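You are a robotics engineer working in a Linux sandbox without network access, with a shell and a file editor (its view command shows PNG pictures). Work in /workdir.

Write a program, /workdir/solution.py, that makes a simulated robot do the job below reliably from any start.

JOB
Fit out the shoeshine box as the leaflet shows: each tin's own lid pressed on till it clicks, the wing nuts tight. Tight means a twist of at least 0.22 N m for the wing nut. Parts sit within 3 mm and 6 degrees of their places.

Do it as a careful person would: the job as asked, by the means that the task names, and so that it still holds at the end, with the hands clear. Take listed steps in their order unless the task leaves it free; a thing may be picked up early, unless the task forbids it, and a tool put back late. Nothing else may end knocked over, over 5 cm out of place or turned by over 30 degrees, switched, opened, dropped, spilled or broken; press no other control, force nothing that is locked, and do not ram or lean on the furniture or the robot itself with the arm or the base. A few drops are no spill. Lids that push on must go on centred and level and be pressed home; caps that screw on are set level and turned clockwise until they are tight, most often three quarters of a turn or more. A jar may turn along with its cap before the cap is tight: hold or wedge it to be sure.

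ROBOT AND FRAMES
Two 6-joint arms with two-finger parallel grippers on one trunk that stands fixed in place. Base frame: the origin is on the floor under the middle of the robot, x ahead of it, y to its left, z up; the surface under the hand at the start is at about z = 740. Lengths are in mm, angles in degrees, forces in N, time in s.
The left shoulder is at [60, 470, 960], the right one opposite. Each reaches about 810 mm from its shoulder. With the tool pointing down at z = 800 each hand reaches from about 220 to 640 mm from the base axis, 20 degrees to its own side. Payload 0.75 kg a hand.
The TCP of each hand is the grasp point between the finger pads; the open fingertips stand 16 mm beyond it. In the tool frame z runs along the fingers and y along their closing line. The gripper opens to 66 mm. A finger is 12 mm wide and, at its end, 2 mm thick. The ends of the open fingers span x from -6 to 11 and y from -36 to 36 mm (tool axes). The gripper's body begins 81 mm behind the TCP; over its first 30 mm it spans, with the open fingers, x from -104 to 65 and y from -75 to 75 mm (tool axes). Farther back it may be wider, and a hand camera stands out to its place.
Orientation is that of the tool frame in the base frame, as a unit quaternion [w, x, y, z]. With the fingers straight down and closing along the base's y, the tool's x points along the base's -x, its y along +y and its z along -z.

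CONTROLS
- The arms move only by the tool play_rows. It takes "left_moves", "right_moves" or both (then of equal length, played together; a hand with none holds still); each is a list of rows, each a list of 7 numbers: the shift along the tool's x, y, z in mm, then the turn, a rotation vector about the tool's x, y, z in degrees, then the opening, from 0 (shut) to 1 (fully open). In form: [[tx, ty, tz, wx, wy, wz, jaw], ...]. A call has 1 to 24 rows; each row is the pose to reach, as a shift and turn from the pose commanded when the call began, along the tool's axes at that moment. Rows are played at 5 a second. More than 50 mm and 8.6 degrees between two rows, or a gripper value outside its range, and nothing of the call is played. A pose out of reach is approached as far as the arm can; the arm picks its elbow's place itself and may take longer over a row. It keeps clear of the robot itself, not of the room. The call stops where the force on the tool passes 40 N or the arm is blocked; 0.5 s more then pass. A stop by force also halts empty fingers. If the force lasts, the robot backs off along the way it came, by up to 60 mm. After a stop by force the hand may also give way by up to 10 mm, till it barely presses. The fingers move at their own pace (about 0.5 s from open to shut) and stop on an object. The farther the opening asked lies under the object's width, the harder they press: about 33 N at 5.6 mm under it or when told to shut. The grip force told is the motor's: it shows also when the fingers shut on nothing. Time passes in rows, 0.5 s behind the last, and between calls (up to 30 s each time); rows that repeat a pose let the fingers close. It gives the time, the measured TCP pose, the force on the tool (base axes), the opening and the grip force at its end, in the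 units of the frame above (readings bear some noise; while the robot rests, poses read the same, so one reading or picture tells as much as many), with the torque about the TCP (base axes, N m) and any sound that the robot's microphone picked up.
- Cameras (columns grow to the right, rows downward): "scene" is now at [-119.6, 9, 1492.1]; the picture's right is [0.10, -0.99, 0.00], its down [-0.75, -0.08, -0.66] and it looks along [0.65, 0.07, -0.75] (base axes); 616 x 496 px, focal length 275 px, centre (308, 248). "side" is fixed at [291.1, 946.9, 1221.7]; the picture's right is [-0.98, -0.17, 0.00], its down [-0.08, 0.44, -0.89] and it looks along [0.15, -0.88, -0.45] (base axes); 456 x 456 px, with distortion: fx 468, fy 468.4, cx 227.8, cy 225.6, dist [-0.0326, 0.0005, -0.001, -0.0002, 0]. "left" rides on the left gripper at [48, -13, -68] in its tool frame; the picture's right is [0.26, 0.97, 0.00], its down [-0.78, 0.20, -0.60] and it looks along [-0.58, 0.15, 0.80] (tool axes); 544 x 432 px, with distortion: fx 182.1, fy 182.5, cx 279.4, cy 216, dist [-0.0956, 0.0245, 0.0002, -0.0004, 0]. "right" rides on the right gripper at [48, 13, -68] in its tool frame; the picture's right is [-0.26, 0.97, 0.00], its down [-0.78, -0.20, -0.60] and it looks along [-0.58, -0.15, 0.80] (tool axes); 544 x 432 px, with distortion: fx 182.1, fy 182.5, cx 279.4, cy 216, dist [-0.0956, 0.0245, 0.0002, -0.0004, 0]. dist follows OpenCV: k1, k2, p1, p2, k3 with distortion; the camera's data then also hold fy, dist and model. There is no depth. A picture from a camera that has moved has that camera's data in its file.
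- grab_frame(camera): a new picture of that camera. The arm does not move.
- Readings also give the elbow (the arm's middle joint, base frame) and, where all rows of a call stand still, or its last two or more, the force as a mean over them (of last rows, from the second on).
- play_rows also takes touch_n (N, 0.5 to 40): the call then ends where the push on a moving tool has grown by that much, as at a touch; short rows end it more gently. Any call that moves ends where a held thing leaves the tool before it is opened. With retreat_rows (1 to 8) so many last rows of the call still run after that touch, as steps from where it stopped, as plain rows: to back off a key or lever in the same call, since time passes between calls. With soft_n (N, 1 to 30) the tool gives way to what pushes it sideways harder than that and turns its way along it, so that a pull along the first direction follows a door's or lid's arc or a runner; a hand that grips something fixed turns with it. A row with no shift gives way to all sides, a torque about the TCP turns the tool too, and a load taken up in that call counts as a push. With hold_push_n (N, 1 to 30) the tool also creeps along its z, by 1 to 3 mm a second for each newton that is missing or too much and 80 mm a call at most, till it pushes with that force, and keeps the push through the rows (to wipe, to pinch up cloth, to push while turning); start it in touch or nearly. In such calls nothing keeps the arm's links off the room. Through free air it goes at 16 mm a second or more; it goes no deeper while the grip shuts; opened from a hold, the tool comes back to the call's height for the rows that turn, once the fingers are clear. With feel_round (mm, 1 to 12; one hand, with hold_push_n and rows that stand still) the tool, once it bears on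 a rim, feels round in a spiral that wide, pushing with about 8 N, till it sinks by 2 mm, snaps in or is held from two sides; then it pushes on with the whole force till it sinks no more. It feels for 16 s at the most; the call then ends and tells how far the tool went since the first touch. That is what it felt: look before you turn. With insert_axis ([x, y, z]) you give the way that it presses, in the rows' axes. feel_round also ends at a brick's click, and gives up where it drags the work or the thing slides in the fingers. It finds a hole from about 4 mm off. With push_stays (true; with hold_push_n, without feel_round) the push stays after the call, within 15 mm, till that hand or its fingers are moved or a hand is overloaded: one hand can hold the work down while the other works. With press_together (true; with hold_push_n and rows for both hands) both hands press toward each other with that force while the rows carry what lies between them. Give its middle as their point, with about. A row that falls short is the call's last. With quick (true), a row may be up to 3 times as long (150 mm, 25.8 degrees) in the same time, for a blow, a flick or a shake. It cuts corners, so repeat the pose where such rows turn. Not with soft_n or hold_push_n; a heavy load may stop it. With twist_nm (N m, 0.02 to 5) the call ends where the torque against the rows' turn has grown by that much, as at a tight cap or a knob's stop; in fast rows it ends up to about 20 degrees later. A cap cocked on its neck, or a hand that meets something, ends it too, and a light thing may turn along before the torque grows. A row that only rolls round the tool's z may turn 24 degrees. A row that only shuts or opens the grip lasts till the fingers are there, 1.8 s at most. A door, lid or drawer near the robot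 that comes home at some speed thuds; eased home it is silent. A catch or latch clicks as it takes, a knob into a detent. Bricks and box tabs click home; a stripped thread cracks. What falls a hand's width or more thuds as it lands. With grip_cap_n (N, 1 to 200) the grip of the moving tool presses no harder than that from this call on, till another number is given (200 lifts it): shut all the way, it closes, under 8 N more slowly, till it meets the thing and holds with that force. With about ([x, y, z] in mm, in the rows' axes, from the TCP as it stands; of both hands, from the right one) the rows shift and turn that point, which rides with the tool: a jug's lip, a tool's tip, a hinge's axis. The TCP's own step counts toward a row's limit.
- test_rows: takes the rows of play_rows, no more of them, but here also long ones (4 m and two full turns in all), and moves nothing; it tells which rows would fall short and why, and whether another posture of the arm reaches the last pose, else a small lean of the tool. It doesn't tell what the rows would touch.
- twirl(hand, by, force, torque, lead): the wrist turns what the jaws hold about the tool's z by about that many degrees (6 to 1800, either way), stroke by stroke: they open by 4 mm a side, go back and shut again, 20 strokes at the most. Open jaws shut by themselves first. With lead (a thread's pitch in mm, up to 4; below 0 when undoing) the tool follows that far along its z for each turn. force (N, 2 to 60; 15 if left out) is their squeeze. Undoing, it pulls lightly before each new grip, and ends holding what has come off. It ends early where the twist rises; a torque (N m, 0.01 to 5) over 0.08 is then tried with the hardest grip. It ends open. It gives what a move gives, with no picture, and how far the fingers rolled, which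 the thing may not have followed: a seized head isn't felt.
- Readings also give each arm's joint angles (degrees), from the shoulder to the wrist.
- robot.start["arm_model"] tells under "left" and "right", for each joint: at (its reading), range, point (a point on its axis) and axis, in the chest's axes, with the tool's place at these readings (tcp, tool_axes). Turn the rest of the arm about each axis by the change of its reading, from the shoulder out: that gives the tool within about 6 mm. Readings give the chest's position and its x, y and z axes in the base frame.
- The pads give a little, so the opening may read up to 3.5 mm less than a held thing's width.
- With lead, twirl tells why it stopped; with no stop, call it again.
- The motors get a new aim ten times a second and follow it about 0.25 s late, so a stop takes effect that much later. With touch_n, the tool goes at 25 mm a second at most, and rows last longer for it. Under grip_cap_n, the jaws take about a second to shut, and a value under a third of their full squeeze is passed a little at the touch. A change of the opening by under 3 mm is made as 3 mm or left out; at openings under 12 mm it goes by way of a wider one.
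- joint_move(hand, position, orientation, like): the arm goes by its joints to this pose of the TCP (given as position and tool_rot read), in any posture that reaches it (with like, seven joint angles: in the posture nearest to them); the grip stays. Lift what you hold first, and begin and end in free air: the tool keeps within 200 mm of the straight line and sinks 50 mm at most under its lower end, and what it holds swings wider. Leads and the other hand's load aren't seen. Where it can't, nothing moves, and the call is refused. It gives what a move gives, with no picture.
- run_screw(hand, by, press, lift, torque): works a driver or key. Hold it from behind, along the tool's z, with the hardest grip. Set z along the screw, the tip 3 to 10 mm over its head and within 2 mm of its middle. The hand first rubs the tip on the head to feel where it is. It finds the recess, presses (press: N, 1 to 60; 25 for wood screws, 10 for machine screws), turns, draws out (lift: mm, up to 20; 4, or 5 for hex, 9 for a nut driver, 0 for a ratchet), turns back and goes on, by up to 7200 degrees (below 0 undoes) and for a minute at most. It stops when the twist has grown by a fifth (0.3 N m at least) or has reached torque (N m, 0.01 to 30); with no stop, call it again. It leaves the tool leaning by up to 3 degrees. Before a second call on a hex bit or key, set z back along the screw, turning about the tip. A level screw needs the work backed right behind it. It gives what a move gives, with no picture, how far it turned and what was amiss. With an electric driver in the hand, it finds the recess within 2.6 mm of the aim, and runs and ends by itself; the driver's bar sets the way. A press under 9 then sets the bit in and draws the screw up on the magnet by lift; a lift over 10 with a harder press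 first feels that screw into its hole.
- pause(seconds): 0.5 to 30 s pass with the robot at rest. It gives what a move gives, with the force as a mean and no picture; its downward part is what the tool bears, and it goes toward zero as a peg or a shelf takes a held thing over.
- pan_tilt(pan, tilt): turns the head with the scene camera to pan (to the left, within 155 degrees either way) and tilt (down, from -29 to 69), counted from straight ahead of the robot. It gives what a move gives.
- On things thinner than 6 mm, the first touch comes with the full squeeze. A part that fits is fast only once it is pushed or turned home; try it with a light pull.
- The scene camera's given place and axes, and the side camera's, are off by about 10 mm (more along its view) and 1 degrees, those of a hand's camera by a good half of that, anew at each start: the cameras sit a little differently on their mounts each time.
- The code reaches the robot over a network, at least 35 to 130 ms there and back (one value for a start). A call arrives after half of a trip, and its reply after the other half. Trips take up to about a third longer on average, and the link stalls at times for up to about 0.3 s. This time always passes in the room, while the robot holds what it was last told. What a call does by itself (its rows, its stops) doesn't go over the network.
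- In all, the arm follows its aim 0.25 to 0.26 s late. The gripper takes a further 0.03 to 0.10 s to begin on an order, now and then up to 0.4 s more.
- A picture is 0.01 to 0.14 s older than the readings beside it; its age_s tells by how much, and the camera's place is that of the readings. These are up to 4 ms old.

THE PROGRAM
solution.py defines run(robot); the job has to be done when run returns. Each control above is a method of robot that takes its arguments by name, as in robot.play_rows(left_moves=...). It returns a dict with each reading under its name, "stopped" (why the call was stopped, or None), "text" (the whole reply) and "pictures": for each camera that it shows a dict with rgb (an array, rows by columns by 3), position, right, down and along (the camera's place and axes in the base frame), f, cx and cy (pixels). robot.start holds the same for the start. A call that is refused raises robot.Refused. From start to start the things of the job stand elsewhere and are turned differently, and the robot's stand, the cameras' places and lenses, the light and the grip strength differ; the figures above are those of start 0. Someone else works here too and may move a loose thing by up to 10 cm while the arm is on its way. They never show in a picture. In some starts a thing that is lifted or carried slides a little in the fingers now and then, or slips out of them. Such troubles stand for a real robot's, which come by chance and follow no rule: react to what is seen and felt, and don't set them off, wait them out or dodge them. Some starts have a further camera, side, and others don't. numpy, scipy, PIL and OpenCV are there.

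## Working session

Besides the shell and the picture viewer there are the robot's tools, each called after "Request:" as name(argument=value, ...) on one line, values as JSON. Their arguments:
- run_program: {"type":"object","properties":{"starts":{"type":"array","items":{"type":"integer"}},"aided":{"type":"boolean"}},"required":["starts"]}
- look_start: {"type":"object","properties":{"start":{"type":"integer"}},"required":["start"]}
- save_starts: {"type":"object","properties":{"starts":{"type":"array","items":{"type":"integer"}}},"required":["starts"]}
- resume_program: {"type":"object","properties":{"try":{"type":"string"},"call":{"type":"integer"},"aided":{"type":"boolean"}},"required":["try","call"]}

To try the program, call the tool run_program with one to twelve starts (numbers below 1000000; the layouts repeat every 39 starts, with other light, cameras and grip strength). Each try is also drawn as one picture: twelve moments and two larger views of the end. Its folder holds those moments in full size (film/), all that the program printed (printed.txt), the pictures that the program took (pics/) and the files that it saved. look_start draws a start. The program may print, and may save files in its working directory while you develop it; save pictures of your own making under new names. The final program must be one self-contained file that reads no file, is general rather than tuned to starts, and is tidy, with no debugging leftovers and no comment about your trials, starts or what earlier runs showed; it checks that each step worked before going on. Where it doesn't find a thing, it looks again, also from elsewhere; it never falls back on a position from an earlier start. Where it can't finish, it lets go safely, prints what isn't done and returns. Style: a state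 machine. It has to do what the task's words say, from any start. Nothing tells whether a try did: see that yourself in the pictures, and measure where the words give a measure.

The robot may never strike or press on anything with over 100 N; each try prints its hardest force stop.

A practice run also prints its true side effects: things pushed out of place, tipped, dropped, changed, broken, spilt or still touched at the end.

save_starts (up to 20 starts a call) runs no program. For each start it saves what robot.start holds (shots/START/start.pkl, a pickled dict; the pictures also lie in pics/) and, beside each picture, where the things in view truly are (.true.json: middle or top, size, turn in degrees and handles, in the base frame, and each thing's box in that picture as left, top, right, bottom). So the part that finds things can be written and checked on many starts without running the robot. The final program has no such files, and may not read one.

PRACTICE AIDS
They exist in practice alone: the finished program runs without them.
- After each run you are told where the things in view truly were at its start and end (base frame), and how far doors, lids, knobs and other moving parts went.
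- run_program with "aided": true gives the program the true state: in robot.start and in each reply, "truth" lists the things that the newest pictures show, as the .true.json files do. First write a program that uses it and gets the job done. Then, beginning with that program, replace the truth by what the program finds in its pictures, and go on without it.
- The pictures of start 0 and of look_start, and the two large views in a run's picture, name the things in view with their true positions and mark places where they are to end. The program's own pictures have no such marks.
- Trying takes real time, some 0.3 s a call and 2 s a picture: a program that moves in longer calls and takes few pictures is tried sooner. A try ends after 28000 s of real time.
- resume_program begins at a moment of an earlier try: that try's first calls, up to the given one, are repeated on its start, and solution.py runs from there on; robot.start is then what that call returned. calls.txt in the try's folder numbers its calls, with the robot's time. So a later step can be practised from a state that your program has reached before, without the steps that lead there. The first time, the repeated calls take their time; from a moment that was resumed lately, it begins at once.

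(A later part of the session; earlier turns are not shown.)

```bash
cd /workdir && ls src exp tmp && wc -l src/*.py && cat src/a_geo.py src/e_cell.py
```

```text
exp:
e1.py
e10.py
e11.py
e12.py
e13.py
e14.py
e15.py
e2.py
e3.py
e4.py
e5.py
e6.py
e7.py
e8.py
e9.py
lib0.py
lib1.py

src:
a_geo.py
b_vision.py
c_filter.py
d_shapes.py
d_skins.py
e_cell.py
f_plan.py
g_find.py
h_layout.py
z_dev.py

tmp:
a.png
b.png
b0.py
b2.py
b3.py
b4.py
b5.py
boxm.py
cam_006.pkl
cam_008_start40.pkl
cam_008_start41.pkl
cam_008_start42.pkl
cam_008_start43.pkl
cam_008_start44.pkl
cam_008_start45.pkl
cam_008_start46.pkl
cam_008_start47.pkl
cam_008_start48.pkl
cam_008_start49.pkl
cam_008_start50.pkl
cam_008_start52.pkl
crops.py
det_008_start40.png
det_008_start41.png
det_008_start42.png
det_008_start43.png
det_008_start44.png
det_008_start45.png
det_026_start100.png
det_026_start101.png
det_026_start103.png
det_026_start81.png
det_026_start84.png
det_026_start89.png
det_026_start90.png
det_026_start91.png
det_026_start93.png
det_026_start96.png
det_026_start98.png
det_026_start99.png
e1.py
f2.py
fake.py
fing.py
fp.pkl
fp2.pkl
g1.py
g2.py
g3.py
g4.py
items2.pkl
j.py
l.py
lay.py
layouts.png
m.py
m1.py
m2.py
m3.py
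mkworlds.py
mont.py
mut.pkl
o.txt
o1
o2
p1.py
p2.py
p3.py
p4.py
paints.pkl
par.pkl
parts.py
q1.py
r1.py
rep.py
s1.py
s2.py
s3.py
s4.py
s5.py
slack.pkl
t.py
t1.py
t10.py
t11.py
t12.py
t2.py
t3.py
t4.py
t5.py
t6.py
t7.py
t8.py
t9.py
tab.pkl
v1.py
v2.py
v3.py
v4.py
w1.py
worlds0.pkl
worlds1.pkl
zoom.py
  164 src/a_geo.py
  309 src/b_vision.py
   82 src/c_filter.py
  248 src/d_shapes.py
  208 src/d_skins.py
  307 src/e_cell.py
  187 src/f_plan.py
  121 src/g_find.py
  205 src/h_layout.py
   70 src/z_dev.py
 1901 total
import collections
import contextlib
import enum
import functools
import itertools
import math

import cv2
import numpy as np
from scipy.spatial import ConvexHull
from scipy.spatial.transform import Rotation

# ---------------------------------------------------------------- rigid motions

EX, EY, EZ = np.eye(3)
DOWN = np.diag([-1.0, 1.0, -1.0])


def vec(*values):
    return np.array(values, float)


def norm(v):
    return float(np.linalg.norm(v))


def unit(v):
    return np.asarray(v, float) / max(norm(v), 1e-12)


def wrap(angle, period=360.0):
    return (angle + period / 2) % period - period / 2


def rx(angle):
    c, s = math.cos(math.radians(angle)), math.sin(math.radians(angle))
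    return np.array([[1, 0, 0], [0, c, -s], [0, s, c]])


def ry(angle):
    c, s = math.cos(math.radians(angle)), math.sin(math.radians(angle))
    return np.array([[c, 0, s], [0, 1, 0], [-s, 0, c]])


def rz(angle):
    c, s = math.cos(math.radians(angle)), math.sin(math.radians(angle))
    return np.array([[c, -s, 0], [s, c, 0], [0, 0, 1]])


def turn(rotvec):
    """The matrix of a rotation vector given in degrees."""
    return cv2.Rodrigues(np.radians(np.asarray(rotvec, float)))[0]


def rotvec(R):
    """The rotation vector of a matrix, in degrees."""
    return Rotation.from_matrix(R[:3, :3]).as_rotvec(degrees=True)


def pose(p=(0, 0, 0), R=None):
    T = np.eye(4)
    T[:3, 3] = p
    if R is not None:
        T[:3, :3] = R
    return T


def flat(x, y, z, yaw=0.0):
    return pose((x, y, z), rz(yaw))


def inv(T):
    return pose(-T[:3, :3].T @ T[:3, 3], T[:3, :3].T)


def at(T, points):
    return np.asarray(points, float) @ T[:3, :3].T + T[:3, 3]


def shifted(T, by):
    return pose(T[:3, 3] + by, T[:3, :3])


def raised(T, height):
    return shifted(T, EZ * height)


def yaw_of(T):
    return math.degrees(math.atan2(T[1, 0], T[0, 0]))


def tilt_of(T):
    return math.degrees(math.acos(min(1.0, max(-1.0, T[2, 2]))))


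def step(d):
    """The small motion (shift in mm, turn in degrees) as a pose."""
    return pose(d[:3], turn(d[3:]))


def unstep(T):
    return np.r_[T[:3, 3], rotvec(T)]


def blend(A, B, share):
    return A @ step(unstep(inv(A) @ B) * share)


def skew(v):
    return np.array([[0, -v[2], v[1]], [v[2], 0, -v[0]], [-v[1], v[0], 0]])


# ---------------------------------------------------------------- arm kinematics

SIDE = {"left": -1.0, "right": 1.0}
SHOULDER = {"left": vec(60, 470, 960), "right": vec(60, -470, 960)}
UPPER_ARM, ELBOW_BEND, FOREARM, HAND = 305.85, 11.23, 300.0, 199.7
FLANGE = np.array([[0.0, 0, 1], [0, 1, 0], [-1, 0, 0]])
JOINT_LOW = vec(-172, -100, 31, -120, 8, -172)
JOINT_HIGH = vec(172, 68, 165, 120, 122, 172)


def arm_chain(hand, q):
    """Tool pose, joint points and joint axes at the six joint angles q."""
    s = SIDE[hand]
    base = rz(s * q[0])
    elbow = SHOULDER[hand] + base @ ry(q[1] + ELBOW_BEND) @ EZ * UPPER_ARM
    fore = base @ ry(q[1] + q[2] - 90)
    wrist = elbow + fore[:, 0] * FOREARM
    rolled = fore @ rx(s * q[3])
    bent = rolled @ ry(q[4])
    tool = pose(wrist + bent[:, 0] * HAND, bent @ rx(s * q[5]) @ FLANGE)
    points = np.array([SHOULDER[hand], SHOULDER[hand], elbow, wrist, wrist, wrist])
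    axes = np.array([s * EZ, base[:, 1], base[:, 1], s * fore[:, 0], rolled[:, 1], s * bent[:, 0]])
    return tool, points, axes


def forward(hand, q):
    return arm_chain(hand, q)[0]


def jacobian(hand, q):
    """Shift (mm) and turn (degrees) of the tool, in base axes, for a degree of each joint."""
    tool, points, axes = arm_chain(hand, q)
    return np.vstack([np.cross(axes, tool[:3, 3] - points).T * math.pi / 180, axes.T])


def joints_for(hand, T):
    """Joint angles (elbow up, wrist bent down) for a tool pose; None beyond the arm's length."""
    s = SIDE[hand]
    w = T[:3, 3] - T[:3, 2] * HAND - SHOULDER[hand]
    length = norm(w)
    if not 60 < length < UPPER_ARM + FOREARM:
        return None
    heading = math.degrees(math.atan2(w[1], w[0]))
    bend = math.degrees(math.acos((length ** 2 - UPPER_ARM ** 2 - FOREARM ** 2) / (2 * UPPER_ARM * FOREARM)))
    lift = math.degrees(math.acos((length ** 2 + UPPER_ARM ** 2 - FOREARM ** 2) / (2 * UPPER_ARM * length)))
    q1 = math.degrees(math.atan2(math.hypot(w[0], w[1]), w[2])) - lift - ELBOW_BEND
    q2 = bend + ELBOW_BEND
    M = (rz(heading) @ ry(q1 + q2 - 90)).T @ T[:3, :3] @ FLANGE.T
    q4 = math.degrees(math.acos(min(1.0, max(-1.0, M[0, 0]))))
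    q3 = math.degrees(math.atan2(M[1, 0], -M[2, 0]))
    q5 = math.degrees(math.atan2(M[0, 1], M[0, 2]))
    return vec(s * heading, q1, q2, s * q3, q4, s * q5)


# ---------------------------------------------------------------- the arms, the things and looking at them

FULL_OPENING = 66.0
FLAT = 0.02
USUAL_SCORE = {"table": 0.84, "box": 0.8, "bar": 0.9, "rest": 0.85, "pad": 0.8, "long": 0.8, "short": 0.8,
               "rack": 0.64, "tin": 0.68, "lid": 0.68, "bottle": 0.68, "nut": 0.7}


class Thing:
    """A thing's pose: on the table, in a hand or in the box, whichever is its parent."""

    def __init__(self, cell, name, kind, colour=None):
        self.filter, self.name, self.kind, self.colour = cell.filter, name, kind, colour
        self.shape, self.parent, self.local, self.seated = SHAPES[kind], None, None, False
        self.part = self.filter.enrol(self, np.zeros(6))

    def correct(self, change):
        if self.local is not None:
            self.local = self.local @ step(change)

    def put(self, parent, local, *deviations):
        self.parent, self.local = parent, local
        self.filter.fade(self.part, 0.0)
        self.loosen(*deviations)

    def loosen(self, *deviations):
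        self.filter.loosen(self.part, *deviations)

    def hand_to(self, parent, *deviations):
        """Let the thing, as it lies, go along with another parent from now on."""
        self.put(parent, inv(parent.T) @ self.T if parent else self.T, *deviations)

    @contextlib.contextmanager
    def imagined(self, parent, local):
        """Let the thing be elsewhere for the sake of a plan."""
        real = self.parent, self.local
        self.parent, self.local = parent, local
        try:
            yield
        finally:
            self.parent, self.local = real

    @property
    def known(self):
        return self.local is not None and (self.parent is None or self.parent.known)

    @property
    def T(self):
        return self.parent.T @ self.local if self.parent else self.local

    def frame(self):
        return (self.parent.frame() if self.parent else self.filter.origin()).then(self.local, self.part)


class Mount:
    """Where a camera truly sits in the frame that carries it."""

    def __init__(self, cell, local, *deviations):
        self.filter, self.nominal, self.deviations = cell.filter, local, deviations
        self.local, self.part = local, cell.filter.enrol(self, *deviations)

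    def correct(self, change):
        self.local = self.local @ step(change)

    def forget(self):
        self.local = self.nominal
        self.filter.fade(self.part, 0.0)
        self.filter.loosen(self.part, *self.deviations)


class Arm:
    """One arm: the errors of its readings, the slack of its joints, and its moves."""

    DRIFT = vec(0.05, 0.08, 0.08, 0.15, 0.15, 0.15)
    JITTER = vec(0.08, 0.09, 0.12, 0.2, 0.15, 0.2)
    STIFFNESS = vec(80, 270, 227, 40, 110, 9)
    known = True

    def __init__(self, cell, hand):
        self.cell, self.hand, self.filter = cell, hand, cell.filter
        start = cell.robot.start
        self.take_readings(start)
        self.opening = FULL_OPENING
        self.slack, self.doubt = self.dead_band(self.q)[0], np.ones(6)
        self.offsets, self.drift = np.zeros(6), np.zeros(6)
        self.part = self.filter.enrol(self, (0.8, 0.6, 0.7, 2.2, 1.9, 2.8), self.DRIFT)
        self.base = Mount(cell, pose(SHOULDER[hand]), (6, 3, 2, 0.3, 0.3, 0.01))
        self.camera_read, self.pictures = inv(self.read) @ View(start["pictures"][hand]).read, 1
        self.camera = Mount(cell, self.camera_read, (3.5, 3.5, 5.5, 0.4, 0.4, 0.4))

    def take_readings(self, reply):
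        w, x, y, z = reply[self.hand + "_tool_rot"]
        self.locate(pose(reply[self.hand + "_position"], Rotation.from_quat([x, y, z, w]).as_matrix()))
        self.width = reply[self.hand + "_gripper_width"]
        self.force = vec(*reply[self.hand + "_wrist_force"])
        self.twist = float(self.read[:3, 2] @ reply[self.hand + "_wrist_torque"])

    def take_camera_place(self, place):
        """A picture tells the camera's place, and with it the tool's, once more."""
        self.pictures += 1
        self.camera_read = blend(self.camera_read, inv(self.read) @ place, 1 / self.pictures)
        before = self.q
        self.locate(blend(self.read, place @ inv(self.camera_read), 0.5))
        self.slack += before - self.q

    def locate(self, read):
        self.read, self.q = read, joints_for(self.hand, read)

    def correct(self, change):
        self.offsets, self.drift = self.offsets + change[:6], self.drift + change[6:]

    def tool_at(self, q):
        """The tool's true pose when the joints read q."""
        return self.base.local @ pose(-SHOULDER[self.hand]) @ forward(self.hand, q + self.offsets + self.drift)

    @property
    def T(self):
        return self.tool_at(self.q)

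    @property
    def held(self):
        return next((thing for thing in self.cell.things if thing.known and thing.parent is self), None)

    def frame(self, q=None):
        q = (self.q if q is None else q) + self.offsets + self.drift
        tool, slopes = forward(self.hand, q), jacobian(self.hand, q)
        frame = self.filter.origin().then(self.base.local, self.base.part).then(pose(-SHOULDER[self.hand]) @ tool)
        frame.slope[:, self.part] += np.tile(np.vstack([tool[:3, :3].T @ slopes[:3], tool[:3, :3].T @ slopes[3:]]), 2)
        return frame

    def camera_frame(self, q):
        return self.frame(q).then(self.camera.local, self.camera.part)

    def joints(self, T):
        """The readings at which the tool truly has the pose T; None where the arm can't get there."""
        q = joints_for(self.hand, pose(SHOULDER[self.hand]) @ inv(self.base.local) @ T)
        if q is None:
            return None
        q = q - self.offsets - self.drift
        return q if (q > JOINT_LOW).all() and (q < JOINT_HIGH).all() else None

    def bodies(self, q=None, opening=None):
        """The shapes of fingers, hand, forearm and upper arm with their poses."""
        q = self.q if q is None else q
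        tool, points = self.tool_at(q), arm_chain(self.hand, q + self.offsets)[1]
        opening = self.width if opening is None else opening
        return [(fingers_shape(round(max(opening, 0))), tool), (HAND_SHAPE, tool),
                (FOREARM_SHAPE, pointing(points[2], points[3])), (UPPER_ARM_SHAPE, pointing(points[1], points[2]))]

    def dead_band(self, q):
        """How far each joint's aim lies beyond it at rest: the middle of that range and half its width."""
        tool = forward(self.hand, q)
        reach = norm((at(tool, (0, 0, -100)) - SHOULDER[self.hand])[:2]) / 100
        return vec(0, -0.2 * reach, -0.3, 0, -0.08, 0), vec(0.13, 0.16 * reach, 0.35, 0.12, 0.17, 0.12)

    def rows(self, path, opening):
        """Rows that take the joints along path: each joint is led by its slack, the way it has to go."""
        begin = inv(forward(self.hand, self.q + self.slack))
        here, slack, heading, rows = self.q.copy(), self.slack.copy(), np.zeros(6), []
        for q in path:
            moving = np.abs(q - here) > 0.025
            middle, half = self.dead_band(q)
            heading[moving] = np.sign(q - here)[moving]
            slack[moving], here[moving] = (middle + heading * half)[moving], q[moving]
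            rows.append(np.r_[unstep(begin @ forward(self.hand, here + slack)), opening / FULL_OPENING].tolist())
        return rows, here + slack, heading

    def arrived(self, reply, aim=None, heading=None, free=False):
        """Take in the readings after a move. One through free air shows where the joints' aim really lies."""
        before = self.q
        self.take_readings(reply)
        went, (middle, half) = self.q - before, self.dead_band(self.q)
        if aim is None:
            self.slack, self.doubt = middle, np.ones(6)
        else:
            self.slack, self.doubt = aim - self.q, self.doubt + (0.02 * norm(went)) ** 2 + 0.0005
        if free:
            moved = (went * heading > 0.06) | (np.abs(went) > 1.5)
            likely = np.where(moved, middle + heading * half, np.clip(self.slack, middle - half, middle + half))
            gain = self.doubt / (self.doubt + self.JITTER ** 2)
            self.slack += gain * (likely - self.slack)
            self.doubt *= 1 - gain * moved
        keep = math.exp(-norm(went) / 40 - 0.01)
        drift = slice(self.part.start + 6, self.part.stop)
        self.drift *= keep
        self.filter.fade(drift, keep)
        self.filter.loosen(drift, self.DRIFT * math.sqrt(1 - keep ** 2))

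    def follow(self, path, opening=None, free=True, **options):
        return self.cell.play({self: (path, self.opening if opening is None else opening)}, free, **options)

    def line(self, T, pace=20.0, start=None):
        """Joint readings along the straight way to T, about pace mm apart; None where it leaves the reach."""
        start = self.T if start is None else start
        way, twist = T[:3, 3] - start[:3, 3], rotvec(start[:3, :3].T @ T[:3, :3])
        count = max(1, math.ceil(norm(way) / pace), math.ceil(norm(twist) / min(5.5, pace)))
        path = [self.joints(pose(start[:3, 3] + way * share, start[:3, :3] @ turn(twist * share)))
                for share in np.arange(1, count + 1) / count]
        return None if any(q is None for q in path) else path

    def go(self, T, pace=20.0, opening=None, free=True, **options):
        path = self.line(T, pace)
        if path is None:
            raise Trouble(f"the {self.hand} arm can't reach there")
        return self.follow(path, opening, free, **options)

    def bearing(self, q, force):
        """The joints' aim at which the tool, held back at the readings q, presses with this force."""
        return q + np.degrees(jacobian(self.hand, q)[:3].T @ force * 0.18 / math.pi / self.STIFFNESS)

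    def grip(self, opening, **options):
        return self.follow([self.q], opening, False, **options)


def pointing(start, end):
    z = unit(end - start)
    x = unit(np.cross(z, EY + 0.01 * EX))
    return pose(start, np.column_stack([x, np.cross(z, x), z]))


class Trouble(Exception):
    """A step did not go as planned."""


class Cell:
    """The robot and everything that is known about the things before it."""

    def __init__(self, robot):
        self.robot, self.filter = robot, Filter()
        self.arms = {hand: Arm(self, hand) for hand in SIDE}
        self.head = Mount(self, np.eye(4), (7, 7, 15, 0.9, 0.9, 0.9))
        self.things = []

    def add(self, name, kind, colour=None):
        self.things.append(Thing(self, name, kind, colour))
        return self.things[-1]

    def first(self, kind):
        return next(thing for thing in self.things if thing.kind == kind)

    def play(self, moves, free=True, **options):
        """Play equally long paths on one or both arms; moves maps an arm to its path and opening."""
        length = len(next(iter(moves.values()))[0])
        for first in range(0, length, 24):
            plans = {arm: arm.rows(path[first:first + 24], opening) for arm, (path, opening) in moves.items()}
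            reply = self.robot.play_rows(**{arm.hand + "_moves": plan[0] for arm, plan in plans.items()}, **options)
            for arm, (_, aim, heading) in plans.items():
                arm.opening = moves[arm][1]
                if reply["stopped"] or "hold_push_n" in options:
                    arm.arrived(reply)
                else:
                    arm.arrived(reply, aim, heading, free)
            if reply["stopped"]:
                break
        return reply

    def picture(self, arm=None):
        """A new picture from a hand's camera or the head's, with a function that gives the camera's frame."""
        name = arm.hand if arm else "scene"
        view = View(self.robot.grab_frame(camera=name)["pictures"][name])
        view.arm = arm
        if arm:
            arm.take_camera_place(view.read)
            view.frame = functools.partial(arm.camera_frame, arm.q)
        else:
            view.frame = lambda: self.filter.origin().then(view.read).then(self.head.local, self.head.part)
        view.postures = {other: (other.q, other.width) for other in self.arms.values()}
        return view

    def screens(self, view, but=()):
        """All that may hide something in a view, in the camera's frame."""
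        back, found = inv(view.frame().T), []
        for arm, posture in view.postures.items():
            bodies = [(shape, back @ T, 0.7 if arm is view.arm else 6.0) for shape, T in arm.bodies(*posture)]
            found += bodies[:1] if arm is view.arm else bodies
        found.append((TRUNK_SHAPE, back, 3.0))
        return found + [(t.shape, back @ t.T, 0.3) for t in self.things if t.known and t not in but]

    def measure(self, view, thing, take=True):
        """Fit a thing in a view and take the fit in if it is good. Gives the fit, or None if too little shows."""
        def predict():
            return thing.frame().seen_from(view.frame())
        frame, usual = predict(), USUAL_SCORE.get(thing.kind, 0.75)
        fit = fit_shape(view, thing.shape, frame.T, self.filter.spread(frame), self.screens(view, [thing]), usual)
        if fit is None or fit.amount < 5:
            return None
        fit.good = fit.score > 0.78 * usual
        if take and fit.good:
            distance = norm(at(fit.T, thing.shape.middle))
            self.filter.observe(predict, fit, variances([0.08 + distance / 1500] * 3, [0.06] * 3))
        return fit

    def measure_fingers(self, view):
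        """Find the camera's place on its mount from the fingers in its picture."""
        def predict():
            return view.arm.frame().seen_from(view.frame())
        frame = predict()
        fit = fit_shape(view, finger_edges(view.arm.width), frame.T, self.filter.spread(frame), good=0.78)
        if fit and fit.score > 0.66:
            self.filter.observe(predict, fit, variances([0.35] * 3, [0.15] * 3))
        return fit

    def look(self, arm, *things):
        view = self.picture(arm)
        return [self.measure(view, thing) for thing in things]
```

```bash
cd /workdir && cat src/f_plan.py src/h_layout.py
```

```text
# ---------------------------------------------------------------- choosing grasps and ways

PINCH = vec(2.4, 0, 14)
SHUT = 0.0
HAND_MARGIN, ARM_MARGIN, TRAVEL_MARGIN = 2.0, 15.0, 14.0


def leaning(heading, lean):
    """The tool pointing down, then swung by lean about its closing line toward the heading."""
    return rz(heading) @ ry(-lean) @ DOWN


class Grasp:
    """A pose of the tool in a thing's frame, with the thing's width there and the openings to come and go."""

    def __init__(self, tool, width, play, cost=0.0):
        self.tool, self.width, self.cost = tool, width, cost
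        self.wide, self.loose = min(FULL_OPENING, width + play), min(FULL_OPENING, width + 3)


def pinches(point, width, play, cost=0.0, most=45, rise=0.0):
    """Grasps at a point of an upright thing, with the tool swung about its closing line by up to most."""
    return [Grasp(pose(point + EZ * rise * abs(lean), leaning(0, lean)) @ pose(-PINCH), width, play,
                  cost + (min(abs(lean), 50) / 22) ** 2) for lean in range(-most, most + 1, 5)]


GRASPS = {
    "long": [grasp for x in (0, -25, 25) for grasp in pinches((x, 0, 23), 4, 14, cost=abs(x) / 15)],
    "short": pinches((-20, 0, 23), 4, 14) + pinches((20, 0, 23), 4, 14),
    "tin": pinches((0, 0, 18), 54.4, 12),
    "lid": pinches((0, 0, 4.2), 57.6, 12, rise=0.04),
    "bottle": pinches((0, 0, 70), 28, 20, most=60),
    "dauber": pinches((0, 0, 64), 21, 24, most=60),
    "bar": pinches((0, 0, 6.5), 54, 12),
    "nut": pinches((0, 0, 4), 16.5, 14, rise=0.055),
    "pad": pinches((0, 0, 16.5), 56, 12),
}
TWINS = {kind: [flat(0, 0, 0, yaw) for yaw in range(0, 360, 5 if kind in ROUND_KINDS else 180)] for kind in GRASPS}
Stance = collections.namedtuple("Stance", "cost twin tool drop", defaults=[0])
Plan = collections.namedtuple("Plan", "cost arm grasp pick place goal")


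class Goal:
    """Where a thing is to go: a pose on the table or in another thing, and the heights it may be let go from."""

    def __init__(self, parent, local, drops=(0,), grasps=None):
        self.parent, self.local, self.drops, self.grasps = parent, local, drops, grasps

    @property
    def T(self):
        return self.parent.T @ self.local if self.parent else self.local


def strain(q):
    """How awkward a posture is: near the end of the reach, of a joint's range, or with a straight wrist."""
    short = vec(58 - q[2], 35 - q[4], q[4] - 105, abs(q[5]) - 135, abs(q[3]) - 70) / vec(9, 10, 6, 14, 20)
    return float((np.maximum(short, 0) ** 2).sum())


class Planner:
    """Finds grasps and ways on which an arm and its load touch nothing."""

    def __init__(self, cell):
        self.cell = cell

    def obstacles(self, arm, but=()):
        found = [(t.shape, t.T, 0.0) for t in self.cell.things if t.known and t.parent is not arm and t not in but]
        for other in self.cell.arms.values():
            if other is not arm:
                found += [(shape, T, 8.0) for shape, T in other.bodies()]
        return found + [(TRUNK_SHAPE, np.eye(4), 10.0)]

    @staticmethod
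    def clearance(arm, q, opening, obstacles, enough, load=None):
        """The least gap, up to enough, between the arm at the readings q and the table or an obstacle."""
        bodies = [body + (margin,) for body, margin in zip(arm.bodies(q, opening), (0, HAND_MARGIN, ARM_MARGIN))]
        if load:
            bodies.append((load.shape, bodies[0][1] @ load.local, 0))
        for shape, T, margin in bodies:
            enough = min(enough, (shape.points @ T[2, :3]).min() + T[2, 3] - TABLE_Z - margin + 2 * (margin == 0))
            for other, place, more in obstacles:
                if enough < 0:
                    return enough
                enough = gap_between(shape, T, other, place, enough + margin + more) - margin - more
        return enough

    @staticmethod
    def stances(arm, grasp, place, twins):
        """The twins of a thing at place with which the arm reaches a grasp and above it, the easiest first."""
        found = []
        for twin in twins:
            tool = place @ twin @ grasp.tool
            q = arm.joints(tool) if tool[2, 2] < -0.4 else None
            above = None if q is None else arm.joints(raised(tool, 60 if tool[2, 3] < TABLE_Z + 140 else 30))
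            if above is not None and abs(above - q).max() < 60:
                found.append(Stance(max(strain(q), strain(above)), twin, tool))
        return sorted(found, key=lambda stance: stance.cost)

    def best_stance(self, arm, stances, opening, obstacles, bound, wanted, drops=(0,)):
        """Of some stances the cheapest under bound, counting gaps under wanted and the height to let go from."""
        best = None
        for stance in stances:
            for drop in drops:
                cost, q = stance.cost + 0.6 * (drop - drops[0]), arm.joints(raised(stance.tool, drop))
                if cost >= bound or q is None:
                    break
                gap = self.clearance(arm, q, opening, obstacles, wanted)
                cost += 8 * (1 - gap / wanted) ** 2
                if gap > 0.3 and cost < bound:
                    bound, best = cost, Stance(cost, stance.twin, stance.tool, drop)
                if gap < -0.6 * (drops[-1] - drop) - 3:
                    break
        return best

    def placing(self, arm, thing, grasp, goal, bound=25.0):
        """The best stance to let a thing go at a goal."""
        stances = self.stances(arm, grasp, goal.T, TWINS["tin" if thing.kind == "nut" else thing.kind]) if bound > 0 else []
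        return self.best_stance(arm, stances, grasp.loose, self.obstacles(arm, [thing]), bound, 3.0, goal.drops)

    def choose(self, arm, thing, goal=None, bound=25.0):
        """The best way to take a thing and bring it to a goal, or None."""
        obstacles, best = self.obstacles(arm, [thing]), None
        for grasp in sorted(goal and goal.grasps or GRASPS[thing.kind], key=lambda g: g.cost):
            picks = self.stances(arm, grasp, thing.T, TWINS[thing.kind]) if grasp.cost < bound else []
            if not picks:
                continue
            cost, place = grasp.cost, None
            if goal is not None:
                place = self.placing(arm, thing, grasp, goal, bound - cost - picks[0].cost)
                if place is None:
                    continue
                cost += place.cost
            pick = self.best_stance(arm, picks, grasp.wide, obstacles, bound - cost, 4.0)
            if pick is not None:
                bound = cost + pick.cost
                best = Plan(bound, arm, grasp, pick, place, goal)
        return best

    def sweep(self, arm, start, end):
        """Joint readings from start to end, so close that each step fits in a row."""
        poses = [arm.tool_at(start + (end - start) * share) for share in np.linspace(0, 1, 9)]
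        steps = [unstep(inv(a) @ b) for a, b in zip(poses, poses[1:])]
        count = math.ceil(8 * max(max(norm(d[:3]) / 32, norm(d[3:]) / 5.8) for d in steps) + 1e-6)
        return [start + (end - start) * (k + 1) / count for k in range(count)]

    def way(self, arm, T, opening, room=TRAVEL_MARGIN):
        """A free path to the tool pose T: up as far as needed, across, and down. None if there is none."""
        obstacles, load, ends = self.obstacles(arm), arm.held, (arm.T, T)
        gaps = [self.clearance(arm, q, opening, obstacles, room, load) for q in (arm.q, arm.joints(T))]

        def free(q):
            here = arm.tool_at(q)
            margin = min(room, *(gap - 2 + room / 120 * norm(unstep(inv(end) @ here) * vec(1, 1, 1, 2, 2, 2))
                                 for gap, end in zip(gaps, ends)))
            return self.clearance(arm, q, opening, obstacles, margin + 1, load) > margin

        def leg(end, height, freedom):
            rise = max(0.0, height - end[2, 3])
            inward = unit((SHOULDER[arm.hand] - end[:3, 3]) * vec(1, 1, 0))
            bend = raised(end, min(rise, RANDOM.uniform(10, 70) if freedom else 999))
            aside = freedom * (inward * RANDOM.uniform(0, 120) + vec(*RANDOM.normal(0, 25, 2), 0))
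            swing = freedom * (np.cross(EZ, inward) * RANDOM.uniform(0, 20) + EZ * RANDOM.normal(0, 15))
            top = pose(end[:3, 3] + EZ * rise + aside, turn(swing) @ end[:3, :3])
            parts = [arm.line(bend, 24, end) if rise else [], arm.line(top, 24, bend) if freedom else []]
            if None not in parts and all(free(q) for q in (parts[0] + parts[1])[::-1]):
                return [arm.joints(end)] + parts[0] + parts[1]
            return None

        for freedom, tries in ((0, 1), (0.5, 4), (1, 8)):
            for height in np.repeat(np.arange(min(end[2, 3] for end in ends), TABLE_Z + 360, 25), tries):
                up = leg(ends[0], height, freedom * RANDOM.integers(2))
                down = up and leg(ends[1], height, freedom * RANDOM.integers(2))
                across = down and self.sweep(arm, arm.q if len(up) == 1 else up[-1], down[-1])
                if across and all(free(across[k]) for k in RANDOM.permutation(len(across))):
                    return up[1:] + across + down[-2::-1]
        return self.way(arm, T, opening, room / 2) if room > 5 else None

    def travel(self, arm, T, opening=None):
        opening = arm.opening if opening is None else opening
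        path = None if arm.joints(T) is None else self.way(arm, T, max(opening, arm.width))
        if path is None:
            raise Trouble(f"the {arm.hand} arm has no free way")
        reply = arm.follow(path, opening)
        if reply["stopped"]:
            raise Trouble(f"the {arm.hand} arm was stopped on its way")


# ---------------------------------------------------------------- where the box and the parts are to go

FIXED_KINDS = ("table", "leaflet", "rack", "rest")
BOX_HALF = vec(153, 86)
STUD_HOLD = vec(2.4, 0, 11)
NUT_REACH, HAUL_REACH, RELAY_COST = 562.0, 735.0, 5.0
Landing = collections.namedtuple("Landing", "cost T blockers")
Haul = collections.namedtuple("Haul", "near far pull carry")


def reach(arm, point):
    return norm((point - SHOULDER[arm.hand])[:2])


def footprint(thing):
    """Points on a thing's edges, as far as they are low enough to be in the box's way."""
    points = at(thing.T, thing.shape.probes)
    return points[points[:, 2] < TABLE_Z + STUD_Z]


def box_gap(T, points, end_margin=0.0):
    """How far points are from the box standing at T, seen from above."""
    over = abs(at(inv(T), points)[:, :2]) - BOX_HALF - vec(end_margin, 0)
    return float(np.linalg.norm(np.maximum(over, 0), axis=1).min())


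def between(A, B, pace):
    """Poses after A up to B, about pace mm or a quarter as many degrees apart."""
    way, twist = B[:3, 3] - A[:3, 3], rotvec(A[:3, :3].T @ B[:3, :3])
    count = math.ceil(max(norm(way), 4 * norm(twist)) / pace + 1e-6)
    return [pose(A[:3, 3] + way * k / count, A[:3, :3] @ turn(twist * k / count)) for k in range(1, count + 1)]


class Layout:
    """Decides where the box is to stand, how it gets there, and by which hands and stops a part goes."""

    def __init__(self, cell, planner):
        self.cell, self.planner, self.arms = cell, planner, list(cell.arms.values())
        self.box, self.bar = cell.first("box"), cell.first("bar")

    def standing(self):
        """What stands or lies on the table beside the box."""
        return [t for t in self.cell.things if t.known and not t.parent and t.kind not in ("table", "box")]

    def stud_ends(self, T):
        """For each arm the x, in the frame of the box at T, of the stud on its side."""
        return {arm: -SIDE[arm.hand] * STUD_X * np.sign(T[1, 0]) for arm in self.arms}

    def landings(self):
        """Poses for the box in which both hands reach into it and work its nuts from above, the best first."""
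        across = 90 if abs(wrap(yaw_of(self.box.T) - 90)) < 55 else -90
        places = [flat(x, y, TABLE_Z, across + swing) for x in range(420, 520, 10) for y in range(-60, 90, 10)
                  for swing in range(-20, 21, 5)]
        prints, found = {thing: footprint(thing) for thing in self.standing()}, []
        for T in [self.box.T] + places:
            reaches = [reach(arm, at(T, (x, 0, 0))) for arm, x in self.stud_ends(T).items()]
            if max(reaches) > NUT_REACH + 6 * (T is self.box.T):
                continue
            cost = sum((max(0.0, r - 510) / 30) ** 2 for r in reaches) + (wrap(yaw_of(T) - 90, 180) / 15) ** 2
            cost += ((T[1, 3] - 5) / 50) ** 2 + (max(0.0, T[0, 3] - 440) / (25 if across > 0 else 45)) ** 2
            blockers = []
            for thing, points in prints.items():
                gap = box_gap(T, points, 8 * (thing.kind in ROUND_KINDS))
                if thing.kind in FIXED_KINDS or thing.kind in ("long", "short"):
                    cost += 99 * (gap < 10) + (thing.kind == "long") * (max(0.0, 90 - gap) / 14) ** 2
                elif thing is self.bar:
                    blockers += [thing] * (gap < 12 or box_gap(T, at(thing.T, corners((-25, 25), (-27, 27), [0]))) < 31)
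                elif gap < 24:
                    blockers.append(thing)
            cost += 3.0 * (T is not self.box.T) + sum({"bar": 5.0, "pad": 8.0}.get(t.kind, 1.5) for t in blockers)
            if cost < 60:
                found.append(Landing(cost, T, blockers))
        return sorted(found, key=lambda landing: landing.cost)

    @staticmethod
    def stud_tool(arm, T, x, lean):
        """The tool's pose when it pinches the stud at x of the box at T, pointing away from its shoulder."""
        away = T[:3, :3].T @ (at(T, (x, 0, 0)) - SHOULDER[arm.hand])
        return T @ pose((x, 0, 135), leaning(math.degrees(math.atan2(away[1], away[0])), lean)) @ pose(-STUD_HOLD)

    def stud_path(self, arm, x, poses):
        """Readings that keep a hand on a stud through these poses of the box, leaning as steadily as it can."""
        best, least = None, math.inf
        for first, last in itertools.product(range(0, 60, 5), repeat=2):
            cost = ((first - last) / 8) ** 2 + (first / 30) ** 2
            if cost < least:
                leans = np.linspace(first, last, len(poses))
                path = [arm.joints(self.stud_tool(arm, T, x, lean)) for T, lean in zip(poses, leans)]
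                path.insert(0, arm.joints(raised(self.stud_tool(arm, poses[0], x, first), 45)))
                cost += math.inf if any(q is None for q in path) else max(map(strain, path))
                if cost < least:
                    best, least = path[1:], cost
        return best

    def touched(self, poses, margin):
        """The things that the box would come too near in these poses."""
        return [t for t in self.standing() if any(gap_between(self.box.shape, T, t.shape, t.T, margin) < margin for T in poses)]

    def haul(self, goal):
        """The box's way to goal. If its far stud is out of reach, its near end is lifted and drawn in first."""
        start, ends = self.box.T, self.stud_ends(goal)
        near, far = sorted(self.arms, key=lambda arm: at(start, (ends[arm], 0, 0))[0])
        inward = start[:3, 0] * np.sign(ends[near])
        draw = next(d for d in range(0, 400, 10) if reach(far, at(start, (ends[far], 0, 0)) + inward * d) < HAUL_REACH
                    or at(start, (ends[near], 0, 0))[0] + inward[0] * d < 250)
        pull, heel = [start], pose((BOX_HALF[0] * np.sign(ends[far]), 0, 0))
        for tilt in (5, 8, 11, 14) if draw else ():
            tipped = start @ heel @ pose(R=ry(tilt * np.sign(ends[far]))) @ inv(heel)
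            pull = [start] + between(start, tipped, 8) + between(tipped, shifted(tipped, inward * draw), 12)
            if not self.touched(pull[len(pull) // 3:], 7):
                break
        for lift in (25, 50, 80, 115):
            up = flat(*pull[-1][:2, 3], max(TABLE_Z + lift, pull[-1][2, 3]), yaw_of(start))
            across = between(up, raised(goal, lift), 12)
            if not self.touched(across, 20):
                break
        down = between(across[-1], raised(goal, 8), 10) + between(raised(goal, 8), goal, 3)
        return Haul((near, ends[near]), (far, ends[far]), pull, between(pull[-1], up, 8) + across + down)

    def spots(self, thing, keep_out, bare):
        """Free places (x, y, z, yaw) on the table with their costs, outside the box's poses keep_out."""
        length, width = thing.shape.high[:2]
        radius = width if thing.kind in ("bar", "pad") else length
        yaws = range(0, 180, 10) if radius < length else [0]
        spots = np.array(list(itertools.product(range(260, 720, 15), range(-570, 571, 15), [TABLE_Z], yaws)))
        along = np.linspace(radius - length, length - radius, 1 + int((length - radius) / 15))[:, None, None]
        points = spots[:, :3] + along * np.column_stack([np.cos(np.radians(spots[:, 3])), np.sin(np.radians(spots[:, 3])), 0 * spots[:, 3]])
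        gaps = np.where((abs(at(inv(self.cell.first("table").T), points)[..., :2]) < TABLE_HALF - radius - 8).all(2), 60.0, 0)
        for shape, T in [(t.shape, t.T) for t in self.standing() if t is not thing] + [(self.box.shape, T) for T in keep_out]:
            over = abs(at(inv(T), points) - shape.middle)[..., :2] - (shape.high - shape.middle)[:2]
            gaps = np.minimum(gaps, np.linalg.norm(np.maximum(over, 0), axis=2) - radius - 14 * (shape is self.box.shape))
        free = gaps.min(0) > 16
        doubt = bare(points[:, free].reshape(-1, 3), radius + 6).reshape(len(along), -1).max(0)
        return spots[free], ((60 - gaps.min(0)[free]) / 25) ** 2 + doubt

    @staticmethod
    def few(spots, costs, count):
        """Goals at the cheapest few of some places, well apart."""
        chosen = []
        for spot in spots[np.argsort(costs)[:2000]]:
            if len(chosen) < count and all(norm(spot - other) > 40 for other in chosen):
                chosen.append(spot)
        return [Goal(None, flat(*spot)) for spot in chosen]

    @staticmethod
    def stretch(arm, spots, origin=None):
        """The cost of places far out in an arm's reach, or too near for a hand that leans to reach origin."""
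        far = np.linalg.norm(spots[:, :2] - SHOULDER[arm.hand][:2], axis=1)
        least = 300 if origin is None or reach(arm, origin) < 650 else reach(arm, origin) - 110
        return (np.maximum(far - 540, 0) / 50) ** 2 + (np.maximum(least - far, 0) / 30) ** 2

    def direct(self, thing, goal, bound=25.0):
        plans = [self.planner.choose(arm, thing, goal, bound) for arm in self.arms]
        return min(filter(None, plans), key=lambda plan: plan.cost, default=None)

    def aside(self, thing, keep_out, bare):
        """A plan to set a thing down where it is out of the way, or None."""
        spots, costs = self.spots(thing, keep_out, bare)
        costs = costs + np.linalg.norm(spots[:, :3] - thing.T[:3, 3], axis=1) / 120
        plans = []
        for arm in self.arms:
            if self.planner.choose(arm, thing):
                for goal in self.few(spots, costs + self.stretch(arm, spots, thing.T[:3, 3]), 6):
                    plans.append(self.planner.choose(arm, thing, goal))
                    if plans[-1] and plans[-1].cost < 4:
                        break
        return min(filter(None, plans), key=lambda plan: plan.cost, default=None)

    def stops(self, thing, giver, taker, bare):
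        """Places where one hand may leave a thing for another, or for itself to take it anew."""
        if thing.kind == "short":
            taken = [t.T for t in self.cell.things if t.kind == "short" and t.parent is self.box]
            slots = [Goal(self.box, flat(x, 0, DECK_Z, 90)) for x in (-CROSS_X, CROSS_X)]
            return [slot for slot in slots if all(norm((slot.T - T)[:3, 3]) > 30 for T in taken)]
        if thing.kind in ("long", "bar"):
            return []
        spots, costs = self.spots(thing, [self.box.T], bare)
        if self.bar.known and not self.bar.parent and thing.kind in ("tin", "lid", "bottle", "nut"):
            on_bar = at(self.bar.T, [(x, 0, BAR_HEIGHT) for x in (-115, -95, -70, -20, 0, 20, 70, 95, 115)])
            spots, costs = np.vstack([spots, np.pad(on_bar, ((0, 0), (0, 1)))]), np.r_[costs, np.ones(len(on_bar))]
        return self.few(spots, costs + self.stretch(giver, spots, thing.T[:3, 3]) + self.stretch(taker, spots), 5)

    def route(self, thing, goal, bare):
        """The plan for a thing's next leg: straight to its goal, or to a stop if that makes both ends much easier."""
        best = self.direct(thing, goal)
        least = best.cost if best else 40.0
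        if least < RELAY_COST + 1:
            return best
        picks = {arm: self.planner.choose(arm, thing) for arm in self.arms}
        places = {arm: min((grasp.cost + stance.cost for grasp in goal.grasps or GRASPS[thing.kind]
                            if (stance := self.planner.placing(arm, thing, grasp, goal, least - RELAY_COST - grasp.cost))),
                           default=math.inf) for arm in self.arms}
        pairs = [(picks[giver].cost + places[taker] + RELAY_COST, giver, taker)
                 for giver in self.arms for taker in self.arms if picks[giver]]
        for floor, giver, taker in sorted(pairs, key=lambda pair: pair[0]):
            for stop in self.stops(thing, giver, taker, bare) if floor < least - 1 else ():
                first = floor < least - 2 and self.planner.choose(giver, thing, stop, least - RELAY_COST - places[taker])
                if first:
                    with thing.imagined(None, stop.T @ first.place.twin):
                        second = self.planner.choose(taker, thing, goal, least - RELAY_COST - first.cost)
                    if second:
                        best, least = first, first.cost + second.cost + RELAY_COST
        return best
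```

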